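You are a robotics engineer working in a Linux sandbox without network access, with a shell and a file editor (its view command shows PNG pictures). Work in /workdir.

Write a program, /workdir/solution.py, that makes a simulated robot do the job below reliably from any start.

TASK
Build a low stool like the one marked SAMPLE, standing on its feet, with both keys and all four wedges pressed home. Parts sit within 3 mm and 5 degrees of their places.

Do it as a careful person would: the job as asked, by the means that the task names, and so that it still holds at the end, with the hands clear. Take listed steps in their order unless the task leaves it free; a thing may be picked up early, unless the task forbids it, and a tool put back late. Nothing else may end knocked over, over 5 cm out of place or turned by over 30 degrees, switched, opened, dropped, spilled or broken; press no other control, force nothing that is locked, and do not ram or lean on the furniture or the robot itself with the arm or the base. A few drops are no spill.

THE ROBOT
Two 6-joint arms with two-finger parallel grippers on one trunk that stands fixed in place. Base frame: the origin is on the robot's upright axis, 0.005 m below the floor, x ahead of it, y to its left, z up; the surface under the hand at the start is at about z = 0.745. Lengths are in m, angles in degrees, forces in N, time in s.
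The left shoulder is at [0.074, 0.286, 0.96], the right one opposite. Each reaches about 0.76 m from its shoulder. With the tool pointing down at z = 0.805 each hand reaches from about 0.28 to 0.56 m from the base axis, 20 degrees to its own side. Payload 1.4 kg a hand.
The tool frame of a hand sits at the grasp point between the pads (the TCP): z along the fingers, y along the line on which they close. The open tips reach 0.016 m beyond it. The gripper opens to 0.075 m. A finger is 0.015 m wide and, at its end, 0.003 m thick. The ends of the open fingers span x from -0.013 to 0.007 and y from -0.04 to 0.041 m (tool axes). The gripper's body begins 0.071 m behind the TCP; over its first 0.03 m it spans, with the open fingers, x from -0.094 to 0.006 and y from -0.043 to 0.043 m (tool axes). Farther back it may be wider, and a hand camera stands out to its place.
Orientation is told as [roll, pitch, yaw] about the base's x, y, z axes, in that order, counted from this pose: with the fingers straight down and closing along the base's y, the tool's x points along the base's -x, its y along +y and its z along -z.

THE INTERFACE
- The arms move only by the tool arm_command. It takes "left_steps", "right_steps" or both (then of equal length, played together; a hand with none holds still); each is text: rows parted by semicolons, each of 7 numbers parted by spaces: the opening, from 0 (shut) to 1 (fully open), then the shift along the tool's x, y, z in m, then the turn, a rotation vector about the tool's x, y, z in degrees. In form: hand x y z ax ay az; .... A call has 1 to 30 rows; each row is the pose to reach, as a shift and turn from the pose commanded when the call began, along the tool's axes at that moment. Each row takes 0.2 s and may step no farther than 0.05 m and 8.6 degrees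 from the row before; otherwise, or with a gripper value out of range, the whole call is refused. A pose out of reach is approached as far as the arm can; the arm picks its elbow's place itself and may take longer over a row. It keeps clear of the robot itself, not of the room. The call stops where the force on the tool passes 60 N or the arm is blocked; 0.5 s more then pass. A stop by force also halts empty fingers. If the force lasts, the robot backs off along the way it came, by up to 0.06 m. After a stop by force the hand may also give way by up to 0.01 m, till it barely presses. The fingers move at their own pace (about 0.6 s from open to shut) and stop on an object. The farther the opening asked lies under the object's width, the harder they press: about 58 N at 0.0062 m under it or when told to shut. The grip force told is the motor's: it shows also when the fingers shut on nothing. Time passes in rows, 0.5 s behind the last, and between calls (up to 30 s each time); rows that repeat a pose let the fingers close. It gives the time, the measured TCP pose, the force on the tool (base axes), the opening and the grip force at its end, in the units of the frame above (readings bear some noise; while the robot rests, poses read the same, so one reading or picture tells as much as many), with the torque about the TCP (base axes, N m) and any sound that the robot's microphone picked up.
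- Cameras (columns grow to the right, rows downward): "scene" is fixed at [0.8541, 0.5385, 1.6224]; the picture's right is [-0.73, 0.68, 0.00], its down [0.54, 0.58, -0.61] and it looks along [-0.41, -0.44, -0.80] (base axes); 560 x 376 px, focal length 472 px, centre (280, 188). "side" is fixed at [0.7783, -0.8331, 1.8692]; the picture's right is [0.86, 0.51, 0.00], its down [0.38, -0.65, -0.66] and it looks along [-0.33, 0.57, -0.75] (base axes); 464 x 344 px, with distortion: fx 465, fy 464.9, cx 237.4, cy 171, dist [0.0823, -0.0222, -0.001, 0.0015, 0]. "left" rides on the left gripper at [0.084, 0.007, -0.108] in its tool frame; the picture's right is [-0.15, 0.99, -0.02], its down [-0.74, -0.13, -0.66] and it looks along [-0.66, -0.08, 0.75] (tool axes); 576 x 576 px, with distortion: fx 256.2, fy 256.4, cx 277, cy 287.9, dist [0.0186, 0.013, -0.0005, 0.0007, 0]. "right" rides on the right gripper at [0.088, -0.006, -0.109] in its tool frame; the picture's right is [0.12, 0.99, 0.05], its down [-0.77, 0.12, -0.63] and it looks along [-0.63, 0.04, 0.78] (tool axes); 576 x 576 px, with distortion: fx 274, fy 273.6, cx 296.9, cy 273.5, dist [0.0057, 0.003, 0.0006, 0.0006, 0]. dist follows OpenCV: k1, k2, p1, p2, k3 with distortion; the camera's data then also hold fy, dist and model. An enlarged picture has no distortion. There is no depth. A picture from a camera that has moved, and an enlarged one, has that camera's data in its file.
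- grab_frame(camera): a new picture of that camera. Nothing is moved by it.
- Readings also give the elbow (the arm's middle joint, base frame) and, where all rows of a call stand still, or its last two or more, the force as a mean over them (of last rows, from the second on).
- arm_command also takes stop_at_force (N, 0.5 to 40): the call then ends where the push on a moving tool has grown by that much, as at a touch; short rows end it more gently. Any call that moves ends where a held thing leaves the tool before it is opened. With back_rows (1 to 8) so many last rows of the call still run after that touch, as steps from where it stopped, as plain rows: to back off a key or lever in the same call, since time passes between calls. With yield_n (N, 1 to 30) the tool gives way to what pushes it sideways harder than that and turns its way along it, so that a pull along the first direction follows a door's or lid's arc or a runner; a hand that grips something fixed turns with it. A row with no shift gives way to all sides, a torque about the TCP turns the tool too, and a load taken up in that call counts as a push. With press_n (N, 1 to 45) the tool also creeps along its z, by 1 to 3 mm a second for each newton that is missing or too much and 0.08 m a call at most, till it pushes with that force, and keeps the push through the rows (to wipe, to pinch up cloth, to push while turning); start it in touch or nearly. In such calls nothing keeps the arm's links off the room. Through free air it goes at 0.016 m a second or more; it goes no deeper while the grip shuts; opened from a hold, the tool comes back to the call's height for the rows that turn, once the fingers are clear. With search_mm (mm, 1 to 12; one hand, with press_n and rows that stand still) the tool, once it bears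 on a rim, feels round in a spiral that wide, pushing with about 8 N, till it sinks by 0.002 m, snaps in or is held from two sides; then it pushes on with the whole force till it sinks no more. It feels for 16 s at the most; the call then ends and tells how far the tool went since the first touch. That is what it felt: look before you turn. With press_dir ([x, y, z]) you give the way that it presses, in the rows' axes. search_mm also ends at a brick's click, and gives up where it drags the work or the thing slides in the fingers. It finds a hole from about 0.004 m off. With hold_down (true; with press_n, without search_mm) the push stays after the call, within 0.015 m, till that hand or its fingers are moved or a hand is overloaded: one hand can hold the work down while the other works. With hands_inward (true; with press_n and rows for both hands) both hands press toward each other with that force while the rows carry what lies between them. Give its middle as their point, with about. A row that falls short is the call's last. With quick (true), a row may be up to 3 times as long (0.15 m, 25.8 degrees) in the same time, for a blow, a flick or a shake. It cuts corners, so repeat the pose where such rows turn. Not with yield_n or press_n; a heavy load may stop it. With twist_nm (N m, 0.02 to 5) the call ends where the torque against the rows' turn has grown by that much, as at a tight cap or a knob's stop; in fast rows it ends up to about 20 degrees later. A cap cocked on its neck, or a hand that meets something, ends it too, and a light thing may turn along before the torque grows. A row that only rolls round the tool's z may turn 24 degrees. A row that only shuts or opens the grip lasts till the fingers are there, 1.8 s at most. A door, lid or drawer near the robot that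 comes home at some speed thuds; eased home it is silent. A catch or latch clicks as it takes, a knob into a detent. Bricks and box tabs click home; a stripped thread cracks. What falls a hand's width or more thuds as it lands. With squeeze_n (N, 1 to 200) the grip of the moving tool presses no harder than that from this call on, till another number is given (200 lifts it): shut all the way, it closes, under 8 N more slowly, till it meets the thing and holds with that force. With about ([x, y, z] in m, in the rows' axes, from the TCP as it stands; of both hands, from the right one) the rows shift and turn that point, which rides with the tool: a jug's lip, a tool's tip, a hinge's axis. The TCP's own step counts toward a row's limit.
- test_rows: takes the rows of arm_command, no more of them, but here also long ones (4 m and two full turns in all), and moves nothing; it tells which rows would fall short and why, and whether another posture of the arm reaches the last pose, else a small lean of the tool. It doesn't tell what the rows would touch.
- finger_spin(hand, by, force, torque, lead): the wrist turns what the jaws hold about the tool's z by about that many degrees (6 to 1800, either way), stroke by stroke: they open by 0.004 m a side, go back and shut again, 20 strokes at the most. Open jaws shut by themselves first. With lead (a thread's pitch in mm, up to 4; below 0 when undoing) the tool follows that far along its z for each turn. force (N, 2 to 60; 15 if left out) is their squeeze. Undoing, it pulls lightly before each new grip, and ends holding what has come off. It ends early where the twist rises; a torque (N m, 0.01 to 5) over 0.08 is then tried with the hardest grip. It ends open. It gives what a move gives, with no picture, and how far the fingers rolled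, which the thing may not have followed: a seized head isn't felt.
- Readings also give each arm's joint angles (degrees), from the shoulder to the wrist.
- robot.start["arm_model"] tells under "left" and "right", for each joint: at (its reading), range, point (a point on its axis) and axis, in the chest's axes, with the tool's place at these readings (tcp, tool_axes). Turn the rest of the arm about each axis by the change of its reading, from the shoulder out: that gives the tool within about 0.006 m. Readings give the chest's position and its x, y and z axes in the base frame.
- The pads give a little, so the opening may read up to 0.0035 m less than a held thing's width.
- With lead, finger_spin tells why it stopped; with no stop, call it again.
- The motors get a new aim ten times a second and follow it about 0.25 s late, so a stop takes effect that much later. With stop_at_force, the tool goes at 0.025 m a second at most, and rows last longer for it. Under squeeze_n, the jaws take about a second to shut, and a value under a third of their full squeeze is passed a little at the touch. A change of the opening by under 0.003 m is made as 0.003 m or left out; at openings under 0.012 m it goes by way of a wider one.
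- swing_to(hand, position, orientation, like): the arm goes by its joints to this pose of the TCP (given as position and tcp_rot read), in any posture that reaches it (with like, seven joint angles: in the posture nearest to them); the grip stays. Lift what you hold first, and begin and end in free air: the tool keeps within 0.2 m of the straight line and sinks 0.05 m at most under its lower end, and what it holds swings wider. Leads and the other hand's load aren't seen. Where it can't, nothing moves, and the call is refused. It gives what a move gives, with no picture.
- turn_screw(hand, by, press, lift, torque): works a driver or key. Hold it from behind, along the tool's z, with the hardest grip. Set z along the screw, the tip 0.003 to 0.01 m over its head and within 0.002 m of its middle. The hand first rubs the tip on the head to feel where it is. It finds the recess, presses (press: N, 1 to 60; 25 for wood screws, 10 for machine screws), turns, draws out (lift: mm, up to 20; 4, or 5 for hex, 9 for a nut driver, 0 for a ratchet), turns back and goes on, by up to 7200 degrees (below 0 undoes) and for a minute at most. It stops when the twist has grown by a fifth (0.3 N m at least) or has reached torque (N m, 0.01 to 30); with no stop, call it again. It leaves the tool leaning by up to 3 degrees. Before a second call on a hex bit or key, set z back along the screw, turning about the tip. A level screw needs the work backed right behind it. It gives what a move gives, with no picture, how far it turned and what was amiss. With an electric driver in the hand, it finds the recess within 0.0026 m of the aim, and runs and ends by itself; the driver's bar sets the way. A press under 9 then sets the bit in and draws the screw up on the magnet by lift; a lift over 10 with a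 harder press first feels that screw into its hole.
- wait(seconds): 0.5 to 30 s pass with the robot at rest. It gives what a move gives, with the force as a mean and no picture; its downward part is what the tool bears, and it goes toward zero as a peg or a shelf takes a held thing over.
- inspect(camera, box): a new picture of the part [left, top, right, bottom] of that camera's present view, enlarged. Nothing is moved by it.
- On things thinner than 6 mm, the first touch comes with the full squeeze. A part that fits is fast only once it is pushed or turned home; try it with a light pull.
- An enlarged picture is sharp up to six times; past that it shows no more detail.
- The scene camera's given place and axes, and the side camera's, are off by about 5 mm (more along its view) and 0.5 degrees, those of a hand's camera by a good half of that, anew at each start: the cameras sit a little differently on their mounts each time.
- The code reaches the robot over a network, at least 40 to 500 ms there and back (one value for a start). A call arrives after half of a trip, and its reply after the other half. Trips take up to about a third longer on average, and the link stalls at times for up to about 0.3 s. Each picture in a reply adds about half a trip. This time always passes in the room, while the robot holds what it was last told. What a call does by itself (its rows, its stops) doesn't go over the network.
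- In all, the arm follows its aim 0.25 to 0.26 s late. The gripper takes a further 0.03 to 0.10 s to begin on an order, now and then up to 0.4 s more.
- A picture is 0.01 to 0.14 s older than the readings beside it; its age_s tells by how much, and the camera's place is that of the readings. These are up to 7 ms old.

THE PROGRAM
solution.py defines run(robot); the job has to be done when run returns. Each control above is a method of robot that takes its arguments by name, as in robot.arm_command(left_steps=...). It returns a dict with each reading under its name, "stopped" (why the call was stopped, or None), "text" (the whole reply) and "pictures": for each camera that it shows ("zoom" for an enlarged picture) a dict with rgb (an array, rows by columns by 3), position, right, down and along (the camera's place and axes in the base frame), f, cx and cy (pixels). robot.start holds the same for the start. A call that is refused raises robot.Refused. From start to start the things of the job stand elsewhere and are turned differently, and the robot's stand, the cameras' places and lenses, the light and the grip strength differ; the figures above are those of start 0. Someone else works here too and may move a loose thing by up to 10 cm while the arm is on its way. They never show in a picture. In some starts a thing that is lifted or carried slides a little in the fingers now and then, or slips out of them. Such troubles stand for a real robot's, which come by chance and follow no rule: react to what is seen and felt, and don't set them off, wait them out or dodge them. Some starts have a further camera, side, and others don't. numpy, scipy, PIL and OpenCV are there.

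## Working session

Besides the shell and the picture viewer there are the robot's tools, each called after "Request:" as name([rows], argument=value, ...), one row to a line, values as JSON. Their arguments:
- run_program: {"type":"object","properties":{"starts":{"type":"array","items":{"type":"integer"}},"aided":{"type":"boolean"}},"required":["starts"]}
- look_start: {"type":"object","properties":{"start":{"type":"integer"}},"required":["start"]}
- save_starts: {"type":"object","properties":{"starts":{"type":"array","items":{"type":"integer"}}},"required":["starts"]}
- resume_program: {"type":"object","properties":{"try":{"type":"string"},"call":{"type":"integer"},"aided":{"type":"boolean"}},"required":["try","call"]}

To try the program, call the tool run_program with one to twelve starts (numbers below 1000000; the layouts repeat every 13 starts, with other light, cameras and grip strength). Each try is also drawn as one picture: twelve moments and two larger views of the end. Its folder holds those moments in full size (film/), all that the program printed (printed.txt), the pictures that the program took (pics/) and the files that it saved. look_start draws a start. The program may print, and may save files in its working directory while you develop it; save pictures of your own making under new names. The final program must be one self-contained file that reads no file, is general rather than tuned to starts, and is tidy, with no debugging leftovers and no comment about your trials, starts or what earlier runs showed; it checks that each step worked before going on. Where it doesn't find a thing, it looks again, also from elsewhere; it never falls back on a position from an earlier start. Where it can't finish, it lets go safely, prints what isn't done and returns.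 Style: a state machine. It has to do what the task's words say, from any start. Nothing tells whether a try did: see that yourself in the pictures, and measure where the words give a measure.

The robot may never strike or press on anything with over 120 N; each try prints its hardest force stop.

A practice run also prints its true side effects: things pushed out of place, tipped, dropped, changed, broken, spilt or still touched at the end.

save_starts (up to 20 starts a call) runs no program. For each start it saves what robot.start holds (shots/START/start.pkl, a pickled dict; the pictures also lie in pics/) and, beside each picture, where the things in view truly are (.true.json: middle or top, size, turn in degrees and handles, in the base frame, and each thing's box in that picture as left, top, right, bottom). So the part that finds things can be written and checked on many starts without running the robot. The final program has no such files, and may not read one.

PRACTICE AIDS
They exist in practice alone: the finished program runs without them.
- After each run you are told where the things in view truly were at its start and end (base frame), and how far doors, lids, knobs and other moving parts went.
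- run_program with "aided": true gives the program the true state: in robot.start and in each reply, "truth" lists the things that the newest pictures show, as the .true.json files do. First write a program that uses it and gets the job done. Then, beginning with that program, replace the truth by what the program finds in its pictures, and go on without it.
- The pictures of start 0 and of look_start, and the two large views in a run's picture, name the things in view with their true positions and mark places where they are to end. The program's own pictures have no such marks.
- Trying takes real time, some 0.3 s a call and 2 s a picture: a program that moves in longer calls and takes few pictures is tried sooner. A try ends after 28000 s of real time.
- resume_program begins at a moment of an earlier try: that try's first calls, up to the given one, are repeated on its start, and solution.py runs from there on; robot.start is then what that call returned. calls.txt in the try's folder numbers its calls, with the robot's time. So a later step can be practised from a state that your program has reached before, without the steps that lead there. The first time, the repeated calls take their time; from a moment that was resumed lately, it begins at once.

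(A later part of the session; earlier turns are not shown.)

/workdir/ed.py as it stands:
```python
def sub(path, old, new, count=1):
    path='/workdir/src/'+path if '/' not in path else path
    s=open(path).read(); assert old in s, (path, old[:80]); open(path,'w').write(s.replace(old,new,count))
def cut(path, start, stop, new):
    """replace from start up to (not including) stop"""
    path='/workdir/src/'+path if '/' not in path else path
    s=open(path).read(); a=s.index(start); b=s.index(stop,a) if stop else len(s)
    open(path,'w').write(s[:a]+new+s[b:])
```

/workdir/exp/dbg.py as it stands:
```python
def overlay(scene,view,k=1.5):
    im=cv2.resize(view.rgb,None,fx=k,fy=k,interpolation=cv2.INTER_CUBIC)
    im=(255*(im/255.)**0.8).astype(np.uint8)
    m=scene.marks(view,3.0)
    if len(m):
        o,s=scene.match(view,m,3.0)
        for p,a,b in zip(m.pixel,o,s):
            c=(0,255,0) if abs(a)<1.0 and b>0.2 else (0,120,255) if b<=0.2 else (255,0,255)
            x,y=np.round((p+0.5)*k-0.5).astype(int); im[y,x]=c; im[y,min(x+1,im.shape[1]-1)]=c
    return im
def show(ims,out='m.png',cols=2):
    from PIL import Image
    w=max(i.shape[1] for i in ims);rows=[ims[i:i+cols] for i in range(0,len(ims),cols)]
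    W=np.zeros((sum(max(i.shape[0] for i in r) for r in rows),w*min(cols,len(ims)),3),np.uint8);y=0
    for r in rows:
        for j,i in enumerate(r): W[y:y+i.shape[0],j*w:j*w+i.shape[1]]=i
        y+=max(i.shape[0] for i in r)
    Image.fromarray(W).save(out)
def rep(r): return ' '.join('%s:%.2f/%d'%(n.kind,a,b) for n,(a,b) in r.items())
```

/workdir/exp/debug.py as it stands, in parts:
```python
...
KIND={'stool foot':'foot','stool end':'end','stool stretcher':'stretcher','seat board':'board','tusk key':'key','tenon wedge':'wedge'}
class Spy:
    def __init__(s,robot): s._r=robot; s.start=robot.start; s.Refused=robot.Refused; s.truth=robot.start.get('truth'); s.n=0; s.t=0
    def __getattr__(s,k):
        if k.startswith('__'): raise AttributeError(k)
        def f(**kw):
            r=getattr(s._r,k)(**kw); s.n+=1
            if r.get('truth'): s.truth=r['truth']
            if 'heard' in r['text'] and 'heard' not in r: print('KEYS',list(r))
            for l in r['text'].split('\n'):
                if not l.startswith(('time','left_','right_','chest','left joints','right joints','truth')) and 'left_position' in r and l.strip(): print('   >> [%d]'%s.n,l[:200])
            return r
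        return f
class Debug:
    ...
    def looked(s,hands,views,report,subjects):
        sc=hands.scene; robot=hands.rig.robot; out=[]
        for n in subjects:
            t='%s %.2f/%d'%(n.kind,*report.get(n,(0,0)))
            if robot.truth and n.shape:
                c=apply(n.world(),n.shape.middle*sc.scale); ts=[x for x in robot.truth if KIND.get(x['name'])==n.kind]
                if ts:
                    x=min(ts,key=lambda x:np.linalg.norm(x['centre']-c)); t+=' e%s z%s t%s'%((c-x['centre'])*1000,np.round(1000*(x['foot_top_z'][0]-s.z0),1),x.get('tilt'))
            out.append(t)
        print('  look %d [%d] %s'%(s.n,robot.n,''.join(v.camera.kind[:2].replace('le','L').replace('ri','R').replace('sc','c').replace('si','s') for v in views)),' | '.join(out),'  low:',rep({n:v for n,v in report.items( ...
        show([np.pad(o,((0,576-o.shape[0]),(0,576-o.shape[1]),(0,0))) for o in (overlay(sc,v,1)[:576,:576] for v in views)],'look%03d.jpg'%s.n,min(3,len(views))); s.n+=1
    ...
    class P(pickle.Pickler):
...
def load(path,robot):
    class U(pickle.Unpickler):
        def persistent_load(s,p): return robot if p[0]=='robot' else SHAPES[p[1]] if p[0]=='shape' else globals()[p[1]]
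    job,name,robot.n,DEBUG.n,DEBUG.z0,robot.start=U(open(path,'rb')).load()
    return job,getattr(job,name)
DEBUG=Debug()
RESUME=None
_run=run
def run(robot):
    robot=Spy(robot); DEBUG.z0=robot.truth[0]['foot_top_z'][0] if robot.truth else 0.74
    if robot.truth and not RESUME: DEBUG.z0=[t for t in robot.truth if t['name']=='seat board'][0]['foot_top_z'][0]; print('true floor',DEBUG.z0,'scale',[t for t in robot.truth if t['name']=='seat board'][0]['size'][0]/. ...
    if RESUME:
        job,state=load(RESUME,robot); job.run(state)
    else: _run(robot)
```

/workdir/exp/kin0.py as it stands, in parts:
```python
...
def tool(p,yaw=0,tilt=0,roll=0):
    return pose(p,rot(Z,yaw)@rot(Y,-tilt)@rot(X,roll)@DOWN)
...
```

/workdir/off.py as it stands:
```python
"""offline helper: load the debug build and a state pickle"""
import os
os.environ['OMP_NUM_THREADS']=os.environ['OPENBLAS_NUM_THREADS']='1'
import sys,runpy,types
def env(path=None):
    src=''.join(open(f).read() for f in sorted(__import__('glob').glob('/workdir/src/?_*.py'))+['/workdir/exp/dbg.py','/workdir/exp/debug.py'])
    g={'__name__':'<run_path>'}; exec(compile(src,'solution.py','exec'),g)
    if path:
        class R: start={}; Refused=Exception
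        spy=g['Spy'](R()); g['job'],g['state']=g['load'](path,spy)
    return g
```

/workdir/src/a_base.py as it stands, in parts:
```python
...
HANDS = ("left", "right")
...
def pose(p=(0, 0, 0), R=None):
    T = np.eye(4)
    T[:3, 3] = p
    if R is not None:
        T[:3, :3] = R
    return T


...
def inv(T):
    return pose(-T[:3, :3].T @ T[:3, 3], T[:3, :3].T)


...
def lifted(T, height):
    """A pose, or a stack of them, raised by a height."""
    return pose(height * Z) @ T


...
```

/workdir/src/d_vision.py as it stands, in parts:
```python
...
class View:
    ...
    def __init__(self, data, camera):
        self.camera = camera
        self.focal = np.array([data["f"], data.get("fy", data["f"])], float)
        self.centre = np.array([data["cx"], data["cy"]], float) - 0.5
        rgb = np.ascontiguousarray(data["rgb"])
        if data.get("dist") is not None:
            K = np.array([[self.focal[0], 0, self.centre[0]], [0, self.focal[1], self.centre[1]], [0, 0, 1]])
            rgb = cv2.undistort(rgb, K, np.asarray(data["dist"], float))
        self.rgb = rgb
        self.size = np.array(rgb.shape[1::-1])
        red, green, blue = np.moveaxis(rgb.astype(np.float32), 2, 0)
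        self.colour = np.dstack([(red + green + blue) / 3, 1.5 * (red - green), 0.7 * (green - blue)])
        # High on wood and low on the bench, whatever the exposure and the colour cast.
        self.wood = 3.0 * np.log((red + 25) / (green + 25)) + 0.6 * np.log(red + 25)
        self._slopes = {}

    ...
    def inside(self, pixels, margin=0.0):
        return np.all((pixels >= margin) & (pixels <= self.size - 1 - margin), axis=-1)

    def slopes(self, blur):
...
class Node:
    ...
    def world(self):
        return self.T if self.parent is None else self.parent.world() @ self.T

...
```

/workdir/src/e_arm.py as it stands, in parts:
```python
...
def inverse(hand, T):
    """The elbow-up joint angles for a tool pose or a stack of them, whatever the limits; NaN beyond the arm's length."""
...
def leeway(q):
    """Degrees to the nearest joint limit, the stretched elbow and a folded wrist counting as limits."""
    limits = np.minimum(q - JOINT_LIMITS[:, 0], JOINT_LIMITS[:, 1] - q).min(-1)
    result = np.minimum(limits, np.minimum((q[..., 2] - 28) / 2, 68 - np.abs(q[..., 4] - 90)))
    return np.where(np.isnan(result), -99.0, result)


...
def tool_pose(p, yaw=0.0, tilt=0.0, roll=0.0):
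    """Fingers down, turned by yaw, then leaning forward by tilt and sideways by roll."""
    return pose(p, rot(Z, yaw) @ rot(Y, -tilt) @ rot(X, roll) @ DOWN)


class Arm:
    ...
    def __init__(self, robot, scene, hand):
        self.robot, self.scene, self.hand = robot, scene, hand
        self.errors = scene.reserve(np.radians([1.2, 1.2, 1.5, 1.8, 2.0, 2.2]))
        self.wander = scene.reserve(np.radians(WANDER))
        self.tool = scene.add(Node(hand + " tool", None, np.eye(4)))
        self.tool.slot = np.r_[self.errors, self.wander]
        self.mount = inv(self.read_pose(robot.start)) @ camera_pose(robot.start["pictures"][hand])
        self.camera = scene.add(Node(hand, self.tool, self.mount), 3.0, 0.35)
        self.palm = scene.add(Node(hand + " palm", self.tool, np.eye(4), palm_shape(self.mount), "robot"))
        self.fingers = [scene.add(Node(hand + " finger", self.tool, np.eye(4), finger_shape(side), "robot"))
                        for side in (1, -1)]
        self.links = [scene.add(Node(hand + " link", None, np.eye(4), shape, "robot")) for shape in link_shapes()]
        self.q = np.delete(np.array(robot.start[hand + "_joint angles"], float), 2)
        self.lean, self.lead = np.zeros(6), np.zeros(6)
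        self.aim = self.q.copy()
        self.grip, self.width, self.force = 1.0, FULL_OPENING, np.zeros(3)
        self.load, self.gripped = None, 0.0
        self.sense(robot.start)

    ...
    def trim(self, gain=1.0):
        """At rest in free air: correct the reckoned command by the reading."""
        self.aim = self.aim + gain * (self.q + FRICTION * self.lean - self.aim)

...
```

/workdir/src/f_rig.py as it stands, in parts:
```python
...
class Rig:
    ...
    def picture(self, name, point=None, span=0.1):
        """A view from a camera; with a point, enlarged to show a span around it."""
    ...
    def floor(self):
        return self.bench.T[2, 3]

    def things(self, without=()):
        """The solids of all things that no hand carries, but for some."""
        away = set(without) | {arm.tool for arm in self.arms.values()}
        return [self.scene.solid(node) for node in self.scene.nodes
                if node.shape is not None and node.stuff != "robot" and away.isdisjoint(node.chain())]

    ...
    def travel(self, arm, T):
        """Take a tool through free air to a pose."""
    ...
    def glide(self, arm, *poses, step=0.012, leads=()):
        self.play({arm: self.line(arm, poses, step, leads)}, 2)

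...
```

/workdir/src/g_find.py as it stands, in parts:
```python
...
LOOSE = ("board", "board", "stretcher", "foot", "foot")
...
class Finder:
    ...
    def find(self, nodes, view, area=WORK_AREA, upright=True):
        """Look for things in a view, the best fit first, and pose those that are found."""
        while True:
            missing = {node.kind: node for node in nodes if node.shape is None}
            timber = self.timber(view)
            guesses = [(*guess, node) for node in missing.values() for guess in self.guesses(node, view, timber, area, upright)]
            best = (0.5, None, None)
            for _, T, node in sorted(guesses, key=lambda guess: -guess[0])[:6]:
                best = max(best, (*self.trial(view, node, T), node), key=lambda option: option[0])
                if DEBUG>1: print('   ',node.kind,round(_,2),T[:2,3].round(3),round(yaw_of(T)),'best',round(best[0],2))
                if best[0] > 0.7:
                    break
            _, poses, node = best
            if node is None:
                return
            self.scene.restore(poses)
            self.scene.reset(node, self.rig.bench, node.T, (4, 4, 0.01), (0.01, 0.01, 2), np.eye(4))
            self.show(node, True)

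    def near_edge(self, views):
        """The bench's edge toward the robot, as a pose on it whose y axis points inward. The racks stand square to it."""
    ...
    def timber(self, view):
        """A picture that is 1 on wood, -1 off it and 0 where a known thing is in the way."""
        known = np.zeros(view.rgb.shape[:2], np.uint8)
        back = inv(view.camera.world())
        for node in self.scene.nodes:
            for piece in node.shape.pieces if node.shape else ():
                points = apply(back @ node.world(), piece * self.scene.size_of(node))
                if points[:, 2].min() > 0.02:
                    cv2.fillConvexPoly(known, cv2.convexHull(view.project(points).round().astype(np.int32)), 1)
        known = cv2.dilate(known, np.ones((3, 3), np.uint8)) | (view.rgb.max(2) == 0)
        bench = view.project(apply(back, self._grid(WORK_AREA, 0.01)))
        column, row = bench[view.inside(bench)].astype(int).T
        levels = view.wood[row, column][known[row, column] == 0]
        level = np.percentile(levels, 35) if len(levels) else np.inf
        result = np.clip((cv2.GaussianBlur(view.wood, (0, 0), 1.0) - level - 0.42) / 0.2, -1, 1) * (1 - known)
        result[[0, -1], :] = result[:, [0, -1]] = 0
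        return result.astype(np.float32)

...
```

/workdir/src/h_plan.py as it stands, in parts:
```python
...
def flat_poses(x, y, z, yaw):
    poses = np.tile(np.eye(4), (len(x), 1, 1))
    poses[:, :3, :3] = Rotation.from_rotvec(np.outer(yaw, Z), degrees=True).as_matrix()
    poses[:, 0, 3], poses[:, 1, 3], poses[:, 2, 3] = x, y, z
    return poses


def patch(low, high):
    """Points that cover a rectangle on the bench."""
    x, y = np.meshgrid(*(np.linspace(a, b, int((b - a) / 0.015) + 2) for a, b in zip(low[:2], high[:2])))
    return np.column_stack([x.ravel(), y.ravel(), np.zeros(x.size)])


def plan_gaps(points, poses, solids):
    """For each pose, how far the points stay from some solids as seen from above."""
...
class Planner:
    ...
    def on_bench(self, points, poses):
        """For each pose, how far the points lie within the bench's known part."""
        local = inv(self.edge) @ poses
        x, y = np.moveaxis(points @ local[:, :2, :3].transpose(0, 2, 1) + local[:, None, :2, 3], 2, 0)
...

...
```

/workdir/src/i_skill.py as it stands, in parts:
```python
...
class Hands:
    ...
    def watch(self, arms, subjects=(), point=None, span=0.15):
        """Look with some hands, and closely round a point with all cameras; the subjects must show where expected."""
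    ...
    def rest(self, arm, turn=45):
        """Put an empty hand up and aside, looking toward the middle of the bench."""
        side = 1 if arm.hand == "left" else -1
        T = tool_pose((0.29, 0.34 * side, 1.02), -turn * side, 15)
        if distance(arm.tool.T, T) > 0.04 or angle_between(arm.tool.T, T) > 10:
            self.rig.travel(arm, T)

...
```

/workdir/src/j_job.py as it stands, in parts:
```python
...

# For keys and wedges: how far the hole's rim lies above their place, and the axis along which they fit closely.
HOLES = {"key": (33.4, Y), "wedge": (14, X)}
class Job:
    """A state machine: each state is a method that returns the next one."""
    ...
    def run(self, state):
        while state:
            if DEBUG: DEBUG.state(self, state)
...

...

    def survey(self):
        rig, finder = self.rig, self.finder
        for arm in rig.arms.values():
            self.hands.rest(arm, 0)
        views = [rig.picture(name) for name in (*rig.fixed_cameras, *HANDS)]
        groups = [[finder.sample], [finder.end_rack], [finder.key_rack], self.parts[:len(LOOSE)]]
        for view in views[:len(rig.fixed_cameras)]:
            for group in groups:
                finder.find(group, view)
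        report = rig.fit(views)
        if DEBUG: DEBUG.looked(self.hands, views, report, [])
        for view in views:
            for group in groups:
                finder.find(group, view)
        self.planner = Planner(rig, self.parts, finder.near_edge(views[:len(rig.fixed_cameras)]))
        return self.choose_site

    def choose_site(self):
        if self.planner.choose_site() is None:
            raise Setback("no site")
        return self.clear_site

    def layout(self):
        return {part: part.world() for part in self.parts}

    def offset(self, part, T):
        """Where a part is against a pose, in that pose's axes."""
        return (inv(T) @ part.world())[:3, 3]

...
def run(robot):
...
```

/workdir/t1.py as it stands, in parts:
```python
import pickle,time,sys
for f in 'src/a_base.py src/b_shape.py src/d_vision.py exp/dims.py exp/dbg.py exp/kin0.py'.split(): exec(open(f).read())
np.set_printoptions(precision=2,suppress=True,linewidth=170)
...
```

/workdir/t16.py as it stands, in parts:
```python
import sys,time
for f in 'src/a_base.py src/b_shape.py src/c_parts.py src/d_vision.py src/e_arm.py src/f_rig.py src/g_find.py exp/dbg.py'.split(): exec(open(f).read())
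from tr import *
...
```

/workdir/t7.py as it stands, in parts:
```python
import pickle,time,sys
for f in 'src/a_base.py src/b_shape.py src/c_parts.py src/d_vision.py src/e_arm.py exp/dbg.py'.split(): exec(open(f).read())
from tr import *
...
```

View /workdir/m.png

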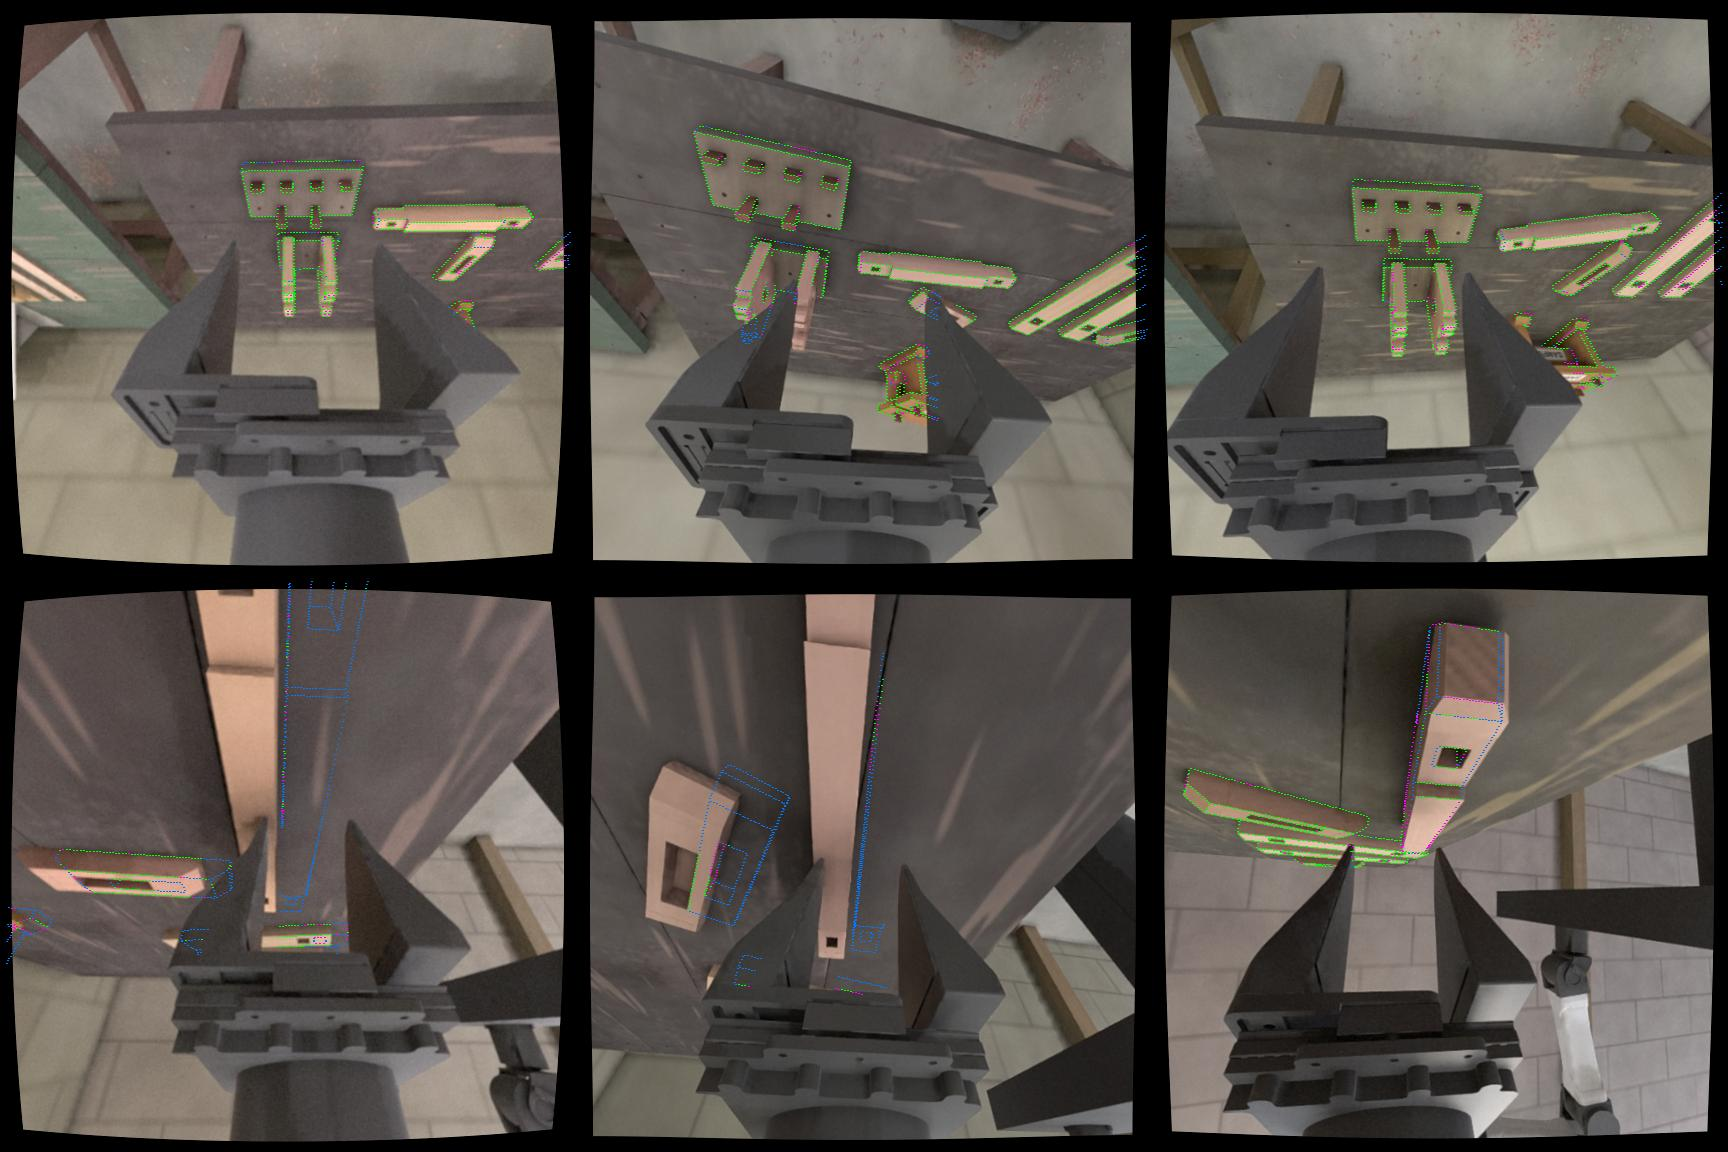

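```bash
cd /workdir && python3 - <<'EOF'
from ed import *
sub('/workdir/exp/debug.py','''class Spy:
''','''import builtins
_log=[]
def print(*a,**k):
    if not _log: _log.append(open('log.txt','w',buffering=1))
    builtins.print(*a,**k,file=_log[0])
    if LOUD or (a and isinstance(a[0],str) and a[0].startswith(('!!','Not done','Done'))): builtins.print(*a,**k)
LOUD=False
class Spy:
''')
sub('/workdir/exp/debug.py','''            if r.get('truth'): s.truth=r['truth']
''','''            if r.get('truth'): s.truth=r['truth']
            if 'left_position' in r:
                with open('readings.txt','a') as f: f.write('%d %s rows %s '%(s.n,k,[(h[0],kw[h+'_steps'].count(';')+1) for h in HANDS if h+'_steps' in kw])+' '.join('%s p%s F%s w%.1f g%.0f'%(h[0],np.array(r[h+'_position'])*1000,np.array(r.get(h+'_mean force',r[h+'_ft_force'])),r[h+'_width']*1000,r[h+'_grasp_force']) for h in HANDS if h+'_steps' in kw)+'\\n')
''')
sub('/workdir/exp/debug.py','''    if RESUME:
        job,state=load(RESUME,robot); job.run(state)
    else: _run(robot)''','''    try:
        if RESUME:
            job,state=load(RESUME,robot); job.run(state)
        else: _run(robot)
    except Exception as e:
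        import traceback; print(traceback.format_exc())
        print('!! CRASH [%d]'%robot.n,repr(e),[f.name for f in traceback.extract_tb(e.__traceback__)][2:])''')
sub('/workdir/off.py',"g)\n    if path","g); g['print']=print\n    if path")
# innovation report
s=open('exp/debug.py').read()
s=s.replace("DEBUG=Debug()\n",'''DEBUG=Debug()
_fit=Rig.fit
def fit(self,views,*a,**k):
    sc=self.scene; v0=sc.values.copy(); P=sc.cov.copy(); cams={n:self.cameras[n].world() for n in HANDS}
    r=_fit(self,views,*a,**k); DEBUG.inno=''
    for n,arm in self.arms.items():
        if any(v.camera is arm.camera for v in views):
            H=np.zeros((6,len(P))); H[range(6),arm.errors]=H[range(6),arm.wander]=1
            d=H@(sc.values-v0); DEBUG.inno+=' %s:chi%.0f'%(n[0],d@np.linalg.solve(H@P@H.T,d))
    return r
Rig.fit=fit
''').replace("' | '.join(out),'  low:'","' | '.join(out),s.inno,'  low:'")
open('exp/debug.py','w').write(s)

sub('d_vision.py','''        if data.get("dist") is not None:
            K = np.array([[self.focal[0], 0, self.centre[0]], [0, self.focal[1], self.centre[1]], [0, 0, 1]])
            rgb = cv2.undistort(rgb, K, np.asarray(data["dist"], float))
''','''        shown = np.full(rgb.shape[:2], 255, np.uint8)
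        if data.get("dist") is not None:
            K = np.array([[self.focal[0], 0, self.centre[0]], [0, self.focal[1], self.centre[1]], [0, 0, 1]])
            rgb, shown = (cv2.undistort(image, K, np.asarray(data["dist"], float)) for image in (rgb, shown))
        self.border = cv2.distanceTransform(np.pad(shown[1:-1, 1:-1] // 255, 1), cv2.DIST_C, 3)
''')
sub('d_vision.py','''        return np.all((pixels >= margin) & (pixels <= self.size - 1 - margin), axis=-1)
''','''        column, row = np.moveaxis(np.clip(pixels, 0, self.size - 1).astype(int), -1, 0)
        return self.border[row, column] > margin
''')
sub('g_find.py',"| (view.rgb.max(2) == 0)","| (view.border == 0)")
sub('g_find.py',"        result[[0, -1], :] = result[:, [0, -1]] = 0\n","")
cut('j_job.py','    def survey(self','    def choose_site(self','''    def survey(self):
        """Find all things with the fixed cameras, then let each hand look round and learn where it truly is."""
        rig, finder = self.rig, self.finder
        for arm in rig.arms.values():
            self.hands.rest(arm, 0)
        views = [rig.picture(name) for name in (*rig.fixed_cameras, *HANDS)]
        groups = [[finder.sample], [finder.end_rack], [finder.key_rack], self.parts[:len(LOOSE)]]
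        for view in views[:len(rig.fixed_cameras)]:
            for group in groups:
                finder.find(group, view)
        report = rig.fit(views)
        if DEBUG: DEBUG.looked(self.hands, views, report, [])
        for view in views:
            for group in groups:
                finder.find(group, view)
        for arm in rig.arms.values():
            for x, y, z, yaw, tilt in TOUR:
                rig.travel(arm, tool_pose((x, y * arm.side, z), yaw * arm.side, tilt))
                view = rig.picture(arm.hand)
                report = rig.fit([view])
                if DEBUG: DEBUG.looked(self.hands, [view], report, [max((p for p in report if p in self.parts), key=lambda p: report[p][1])] if set(report)&set(self.parts) else []); print('      scale %.4f floor %.1f'%(self.scene.scale,rig.floor()*1000),np.degrees(self.scene.values[arm.errors]),(inv(arm.mount)@arm.camera.T)[:3,3]*1000,np.sqrt(np.diag(self.scene.cov)[arm.camera.slot[:3]])*1000)
                for group in groups:
                    finder.find(group, view)
            self.hands.rest(arm)
        self.planner = Planner(rig, self.parts, finder.near_edge(views[:len(rig.fixed_cameras)]))
        return self.choose_site

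''')
sub('j_job.py','''# For keys and wedges: how far''','''# Where the left hand looks round, as x, y, z, yaw and tilt; the right one mirrors it.
TOUR = ((0.35, 0.36, 1.0, -40, 5), (0.42, 0.32, 0.98, -85, 25), (0.48, 0.12, 0.97, -35, 35),
        (0.36, 0.05, 0.96, 5, -10), (0.4, 0.05, 0.96, 60, 20), (0.4, 0.42, 0.97, 0, 10))
# For keys and wedges: how far''')
sub('e_arm.py','''        self.robot, self.scene, self.hand = robot, scene, hand
''','''        self.scene, self.hand, self.side = scene, hand, 1 if hand == "left" else -1
''')
sub('i_skill.py','''        side = 1 if arm.hand == "left" else -1
        T = tool_pose((0.29, 0.34 * side, 1.02), -turn * side, 15)''','''        T = tool_pose((0.29, 0.34 * arm.side, 1.02), -turn * arm.side, 15)''')
sub('g_find.py','''            missing = {node.kind: node for node in nodes if node.shape is None}
''','''            missing = {node.kind: node for node in nodes if node.shape is None}
            if not missing:
                return
''')
EOF
cat > exp/x.py <<'EOF'
def cs(self):
    rig=self.rig; pl=self.planner
    for arm in rig.arms.values():
        x,y=np.meshgrid(np.arange(.3,.5,.01),np.arange(-.1,.6,.01)*arm.side); spots=flat_poses(x.ravel(),y.ravel(),rig.floor(),0*x.ravel())
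        pts=patch((-.03,-.03),(.05,.03))
        room=np.minimum(plan_gaps(pts,spots,rig.things()),pl.on_bench(pts,spots))
        for i in np.argsort(-room):
            T=tool_pose(spots[i][:3,3],0,15)@pose((-0.007,0,-0.016))
            if min(leeway(inverse(arm.hand,lifted(T,h))) for h in (0,.04))>4 and rig.room(arm,[inverse(arm.hand,lifted(T,.011))],0,rig.things())[0]>0.009: break
        arm.grip=0.1; rig.travel(arm,lifted(T,0.04)); self.hands.watch([arm]); rig.glide(arm,lifted(T,0.012)); self.hands.watch([arm]); arm.trim(.5)
        out=[]
        for h in (8,5,2,-1,-4,-7,-10):
            rig.glide(arm,lifted(T,h/1000),step=.002); out.append(((arm.tool.T[2,3]-T[2,3]+spots[i][2,3]-rig.floor())*1000,arm.force[2]))
        out=np.array(out); k=out[:,1]>out[0,1]+3.5
        print('!!',arm.hand,'contact at',np.round(np.mean((out[:,0]+(out[:,1]-out[0,1])/4)[k]),1),'F',out[:,1],'scale %.3f floor %.1f true %.1f'%(self.scene.scale,rig.floor()*1000,DEBUG.z0*1000))
        rig.glide(arm,lifted(T,0.05)); self.hands.rest(arm)
Job.choose_site=cs
EOF
./mkd.sh "" exp/x.py
```

```text
(no output)
```

Request:
run_program(starts=[0,9,10,11], aided=true)

```text
start 0: the program ran to its end; ended at 20 s after 12 calls; force stops 0; side effects: none; picture: runs/035_start0/film.png
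truly, at the start (base frame, m): stool stretcher middle [0.498, -0.254, 0.767], turned 179.0 degrees; stool end middle [0.473, -0.36, 0.822], turned -96.0 degrees; stool foot middle [0.365, 0.092, 0.757], turned -157.0 degrees; seat board middle [0.44, -0.082, 0.754], turned 40.0 degrees; tusk key middle [0.341, -0.376, 0.78], turned -96.0 degrees; stool end middle [0.465, -0.439, 0.822], turned -96.0 degrees; stool foot middle [0.546, 0.133, 0.757], turned 173.0 degrees; seat board middle [0.358, 0.399, 0.754], turned 81.0 degrees; tusk key middle [0.334, -0.435, 0.78], turned -96.0 degrees; tenon wedge middle [0.291, -0.324, 0.771], turned -96.0 degrees; tenon wedge middle [0.286, -0.371, 0.771], turned -96.0 degrees; tenon wedge middle [0.281, -0.418, 0.771], turned -96.0 degrees; tenon wedge middle [0.276, -0.466, 0.771], turned -96.0 degrees
truly, at the end (base frame, m): stool stretcher middle [0.498, -0.254, 0.767], turned 179.0 degrees; stool end middle [0.473, -0.36, 0.822], turned -96.0 degrees; stool foot middle [0.365, 0.092, 0.757], turned -157.0 degrees; seat board middle [0.44, -0.082, 0.754], turned 40.0 degrees; tusk key middle [0.341, -0.376, 0.78], turned -96.0 degrees; stool end middle [0.465, -0.439, 0.822], turned -96.0 degrees; stool foot middle [0.546, 0.133, 0.757], turned 173.0 degrees; seat board middle [0.358, 0.399, 0.754], turned 81.0 degrees; tusk key middle [0.334, -0.435, 0.78], turned -96.0 degrees; tenon wedge middle [0.291, -0.324, 0.771], turned -96.0 degrees; tenon wedge middle [0.286, -0.371, 0.771], turned -96.0 degrees; tenon wedge middle [0.281, -0.418, 0.771], turned -96.0 degrees; tenon wedge middle [0.276, -0.466, 0.771], turned -96.0 degrees; sample stool middle [0.793, -0.01, 0.831], turned 169.0 degrees
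!! CRASH [12] Setback('no free way for the left arm') ['run', 'survey', 'travel']

start 9: the program ran to its end; ended at 23 s after 12 calls; force stops 0; side effects: none; picture: runs/035_start9/film.png
truly, at the start (base frame, m): stool stretcher middle [0.499, -0.057, 0.756], turned 94.0 degrees; stool end middle [0.617, -0.261, 0.808], turned -86.0 degrees; stool foot middle [0.632, 0.052, 0.746], turned -91.0 degrees; seat board middle [0.513, 0.24, 0.743], turned 12.0 degrees; tusk key middle [0.488, -0.298, 0.769], turned -86.0 degrees; stool end middle [0.622, -0.336, 0.808], turned -86.0 degrees; stool foot middle [0.519, 0.444, 0.746], turned -89.0 degrees; seat board middle [0.504, 0.338, 0.743], turned 0.0 degrees; tusk key middle [0.492, -0.355, 0.769], turned -86.0 degrees; tenon wedge middle [0.433, -0.258, 0.759], turned -86.0 degrees; tenon wedge middle [0.436, -0.303, 0.759], turned -86.0 degrees; tenon wedge middle [0.439, -0.348, 0.759], turned -86.0 degrees; tenon wedge middle [0.442, -0.393, 0.759], turned -86.0 degrees
truly, at the end (base frame, m): stool stretcher middle [0.499, -0.057, 0.756], turned 94.0 degrees; stool end middle [0.617, -0.261, 0.808], turned -86.0 degrees; stool foot middle [0.632, 0.052, 0.746], turned -91.0 degrees; seat board middle [0.513, 0.24, 0.743], turned 12.0 degrees; tusk key middle [0.488, -0.298, 0.769], turned -86.0 degrees; stool end middle [0.622, -0.336, 0.808], turned -86.0 degrees; stool foot middle [0.519, 0.444, 0.746], turned -89.0 degrees; seat board middle [0.504, 0.338, 0.743], turned 0.0 degrees; tusk key middle [0.492, -0.355, 0.769], turned -86.0 degrees; tenon wedge middle [0.433, -0.258, 0.759], turned -86.0 degrees; tenon wedge middle [0.436, -0.303, 0.759], turned -86.0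 degrees; tenon wedge middle [0.439, -0.348, 0.759], turned -86.0 degrees; tenon wedge middle [0.442, -0.393, 0.759], turned -86.0 degrees; sample stool middle [0.899, 0.103, 0.817], turned -95.0 degrees
!! CRASH [12] Setback('no free way for the left arm') ['run', 'survey', 'travel']

start 10: the program ran to its end; ended at 21 s after 12 calls; force stops 0; side effects: none; picture: runs/035_start10/film.png
truly, at the start (base frame, m): stool stretcher middle [0.677, -0.047, 0.77], turned -178.0 degrees; stool end middle [0.603, -0.165, 0.822], turned -83.0 degrees; stool foot middle [0.488, 0.077, 0.76], turned 97.0 degrees; seat board middle [0.437, 0.258, 0.758], turned 31.0 degrees; tusk key middle [0.476, -0.21, 0.783], turned -83.0 degrees; stool end middle [0.612, -0.24, 0.822], turned -83.0 degrees; stool foot middle [0.543, 0.604, 0.76], turned 161.0 degrees; seat board middle [0.549, 0.447, 0.758], turned -156.0 degrees; tusk key middle [0.483, -0.266, 0.783], turned -83.0 degrees; tenon wedge middle [0.42, -0.172, 0.774], turned -83.0 degrees; tenon wedge middle [0.425, -0.217, 0.774], turned -83.0 degrees; tenon wedge middle [0.43, -0.262, 0.774], turned -83.0 degrees; tenon wedge middle [0.436, -0.306, 0.774], turned -83.0 degrees
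truly, at the end (base frame, m): stool stretcher middle [0.677, -0.047, 0.77], turned -178.0 degrees; stool end middle [0.603, -0.165, 0.822], turned -83.0 degrees; stool foot middle [0.488, 0.077, 0.76], turned 97.0 degrees; seat board middle [0.437, 0.258, 0.758], turned 31.0 degrees; tusk key middle [0.476, -0.21, 0.783], turned -83.0 degrees; stool end middle [0.612, -0.24, 0.822], turned -83.0 degrees; stool foot middle [0.543, 0.604, 0.76], turned 161.0 degrees; seat board middle [0.549, 0.447, 0.758], turned -156.0 degrees; tusk key middle [0.483, -0.266, 0.783], turned -83.0 degrees; tenon wedge middle [0.42, -0.172, 0.774], turned -83.0 degrees; tenon wedge middle [0.425, -0.217, 0.774], turned -83.0 degrees; tenon wedge middle [0.43, -0.262, 0.774], turned -83.0 degrees; tenon wedge middle [0.436, -0.306, 0.774], turned -83.0 degrees; sample stool middle [0.872, 0.177, 0.831], turned -148.0 degrees
!! CRASH [12] Setback('no free way for the left arm') ['run', 'survey', 'travel']

start 11: the program ran to its end; ended at 19 s after 12 calls; force stops 0; side effects: none; picture: runs/035_start11/film.png
truly, at the start (base frame, m): stool stretcher middle [0.477, -0.21, 0.766], turned 86.0 degrees; stool end middle [0.511, -0.432, 0.82], turned -99.0 degrees; stool foot middle [0.599, -0.16, 0.757], turned -30.0 degrees; seat board middle [0.527, 0.081, 0.754], turned -23.0 degrees; tusk key middle [0.377, -0.44, 0.78], turned -99.0 degrees; stool end middle [0.499, -0.508, 0.82], turned -99.0 degrees; stool foot middle [0.63, 0.293, 0.757], turned -147.0 degrees; seat board middle [0.537, 0.191, 0.754], turned -14.0 degrees; tusk key middle [0.368, -0.498, 0.78], turned -99.0 degrees; tenon wedge middle [0.331, -0.387, 0.77], turned -99.0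 degrees; tenon wedge middle [0.324, -0.433, 0.77], turned -99.0 degrees; tenon wedge middle [0.317, -0.479, 0.77], turned -99.0 degrees; tenon wedge middle [0.31, -0.525, 0.77], turned -99.0 degrees
truly, at the end (base frame, m): stool stretcher middle [0.477, -0.21, 0.766], turned 86.0 degrees; stool end middle [0.511, -0.432, 0.82], turned -99.0 degrees; stool foot middle [0.599, -0.16, 0.757], turned -30.0 degrees; seat board middle [0.527, 0.081, 0.754], turned -23.0 degrees; tusk key middle [0.377, -0.44, 0.78], turned -99.0 degrees; stool end middle [0.499, -0.508, 0.82], turned -99.0 degrees; stool foot middle [0.63, 0.293, 0.757], turned -147.0 degrees; seat board middle [0.537, 0.191, 0.754], turned -14.0 degrees; tusk key middle [0.368, -0.498, 0.78], turned -99.0 degrees; tenon wedge middle [0.331, -0.387, 0.77], turned -99.0 degrees; tenon wedge middle [0.324, -0.433, 0.77], turned -99.0 degrees; tenon wedge middle [0.317, -0.479, 0.77], turned -99.0 degrees; tenon wedge middle [0.31, -0.525, 0.77], turned -99.0 degrees
!! CRASH [12] Setback('no free way for the left arm') ['run', 'survey', 'travel']
```

```bash
cd /workdir && ls && wc -l src/*.py exp/*.py && cat mkd.sh
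```

```text
D.json
__pycache__
a.pkl
all_scene.png
b.pkl
c.pkl
ed.py
exp
fitdims.py
k0.py
looks.py
m.png
m2.png
mk.sh
mkd.sh
mkx.sh
mont.py
o1.txt
o2.txt
off.py
pics
runs
shots
solution.py
src
start0
t1.py
t10.py
t11.py
t12.py
t13.py
t14.py
t15.py
t16.py
t17.py
t18.py
t2.py
t20.py
t3.py
t4.py
t5.py
t6.py
t7.py
t8.py
t9.py
tr.py
    90 src/a_base.py
   122 src/b_shape.py
    74 src/c_parts.py
   420 src/d_vision.py
   203 src/e_arm.py
   259 src/f_rig.py
   176 src/g_find.py
   397 src/h_plan.py
   184 src/i_skill.py
   445 src/j_job.py
    19 exp/dbg.py
    94 exp/debug.py
    26 exp/dims.py
    33 exp/e1.py
    34 exp/e10.py
    31 exp/e11.py
    19 exp/e12.py
    42 exp/e13.py
    31 exp/e2.py
    16 exp/e3.py
    28 exp/e4.py
    17 exp/e5.py
    16 exp/e6.py
    14 exp/e7.py
    34 exp/e8.py
    22 exp/e9.py
    64 exp/kin0.py
    28 exp/lab2.py
    94 exp/old_plan.py
    10 exp/patch.py
    14 exp/plot.py
   144 exp/rig0.py
    89 exp/rig1.py
    17 exp/x.py
  3306 total
#!/bin/bash
# debug build; optional arg: state pickle to resume from
cd /workdir; cat src/?_*.py exp/dbg.py exp/debug.py > solution.py
if [ -n "$1" ]; then echo "RESUME='$(realpath $1)'" >> solution.py; fi
shift; for f in "$@"; do cat $f >> solution.py; done
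python3 -m py_compile solution.py
```

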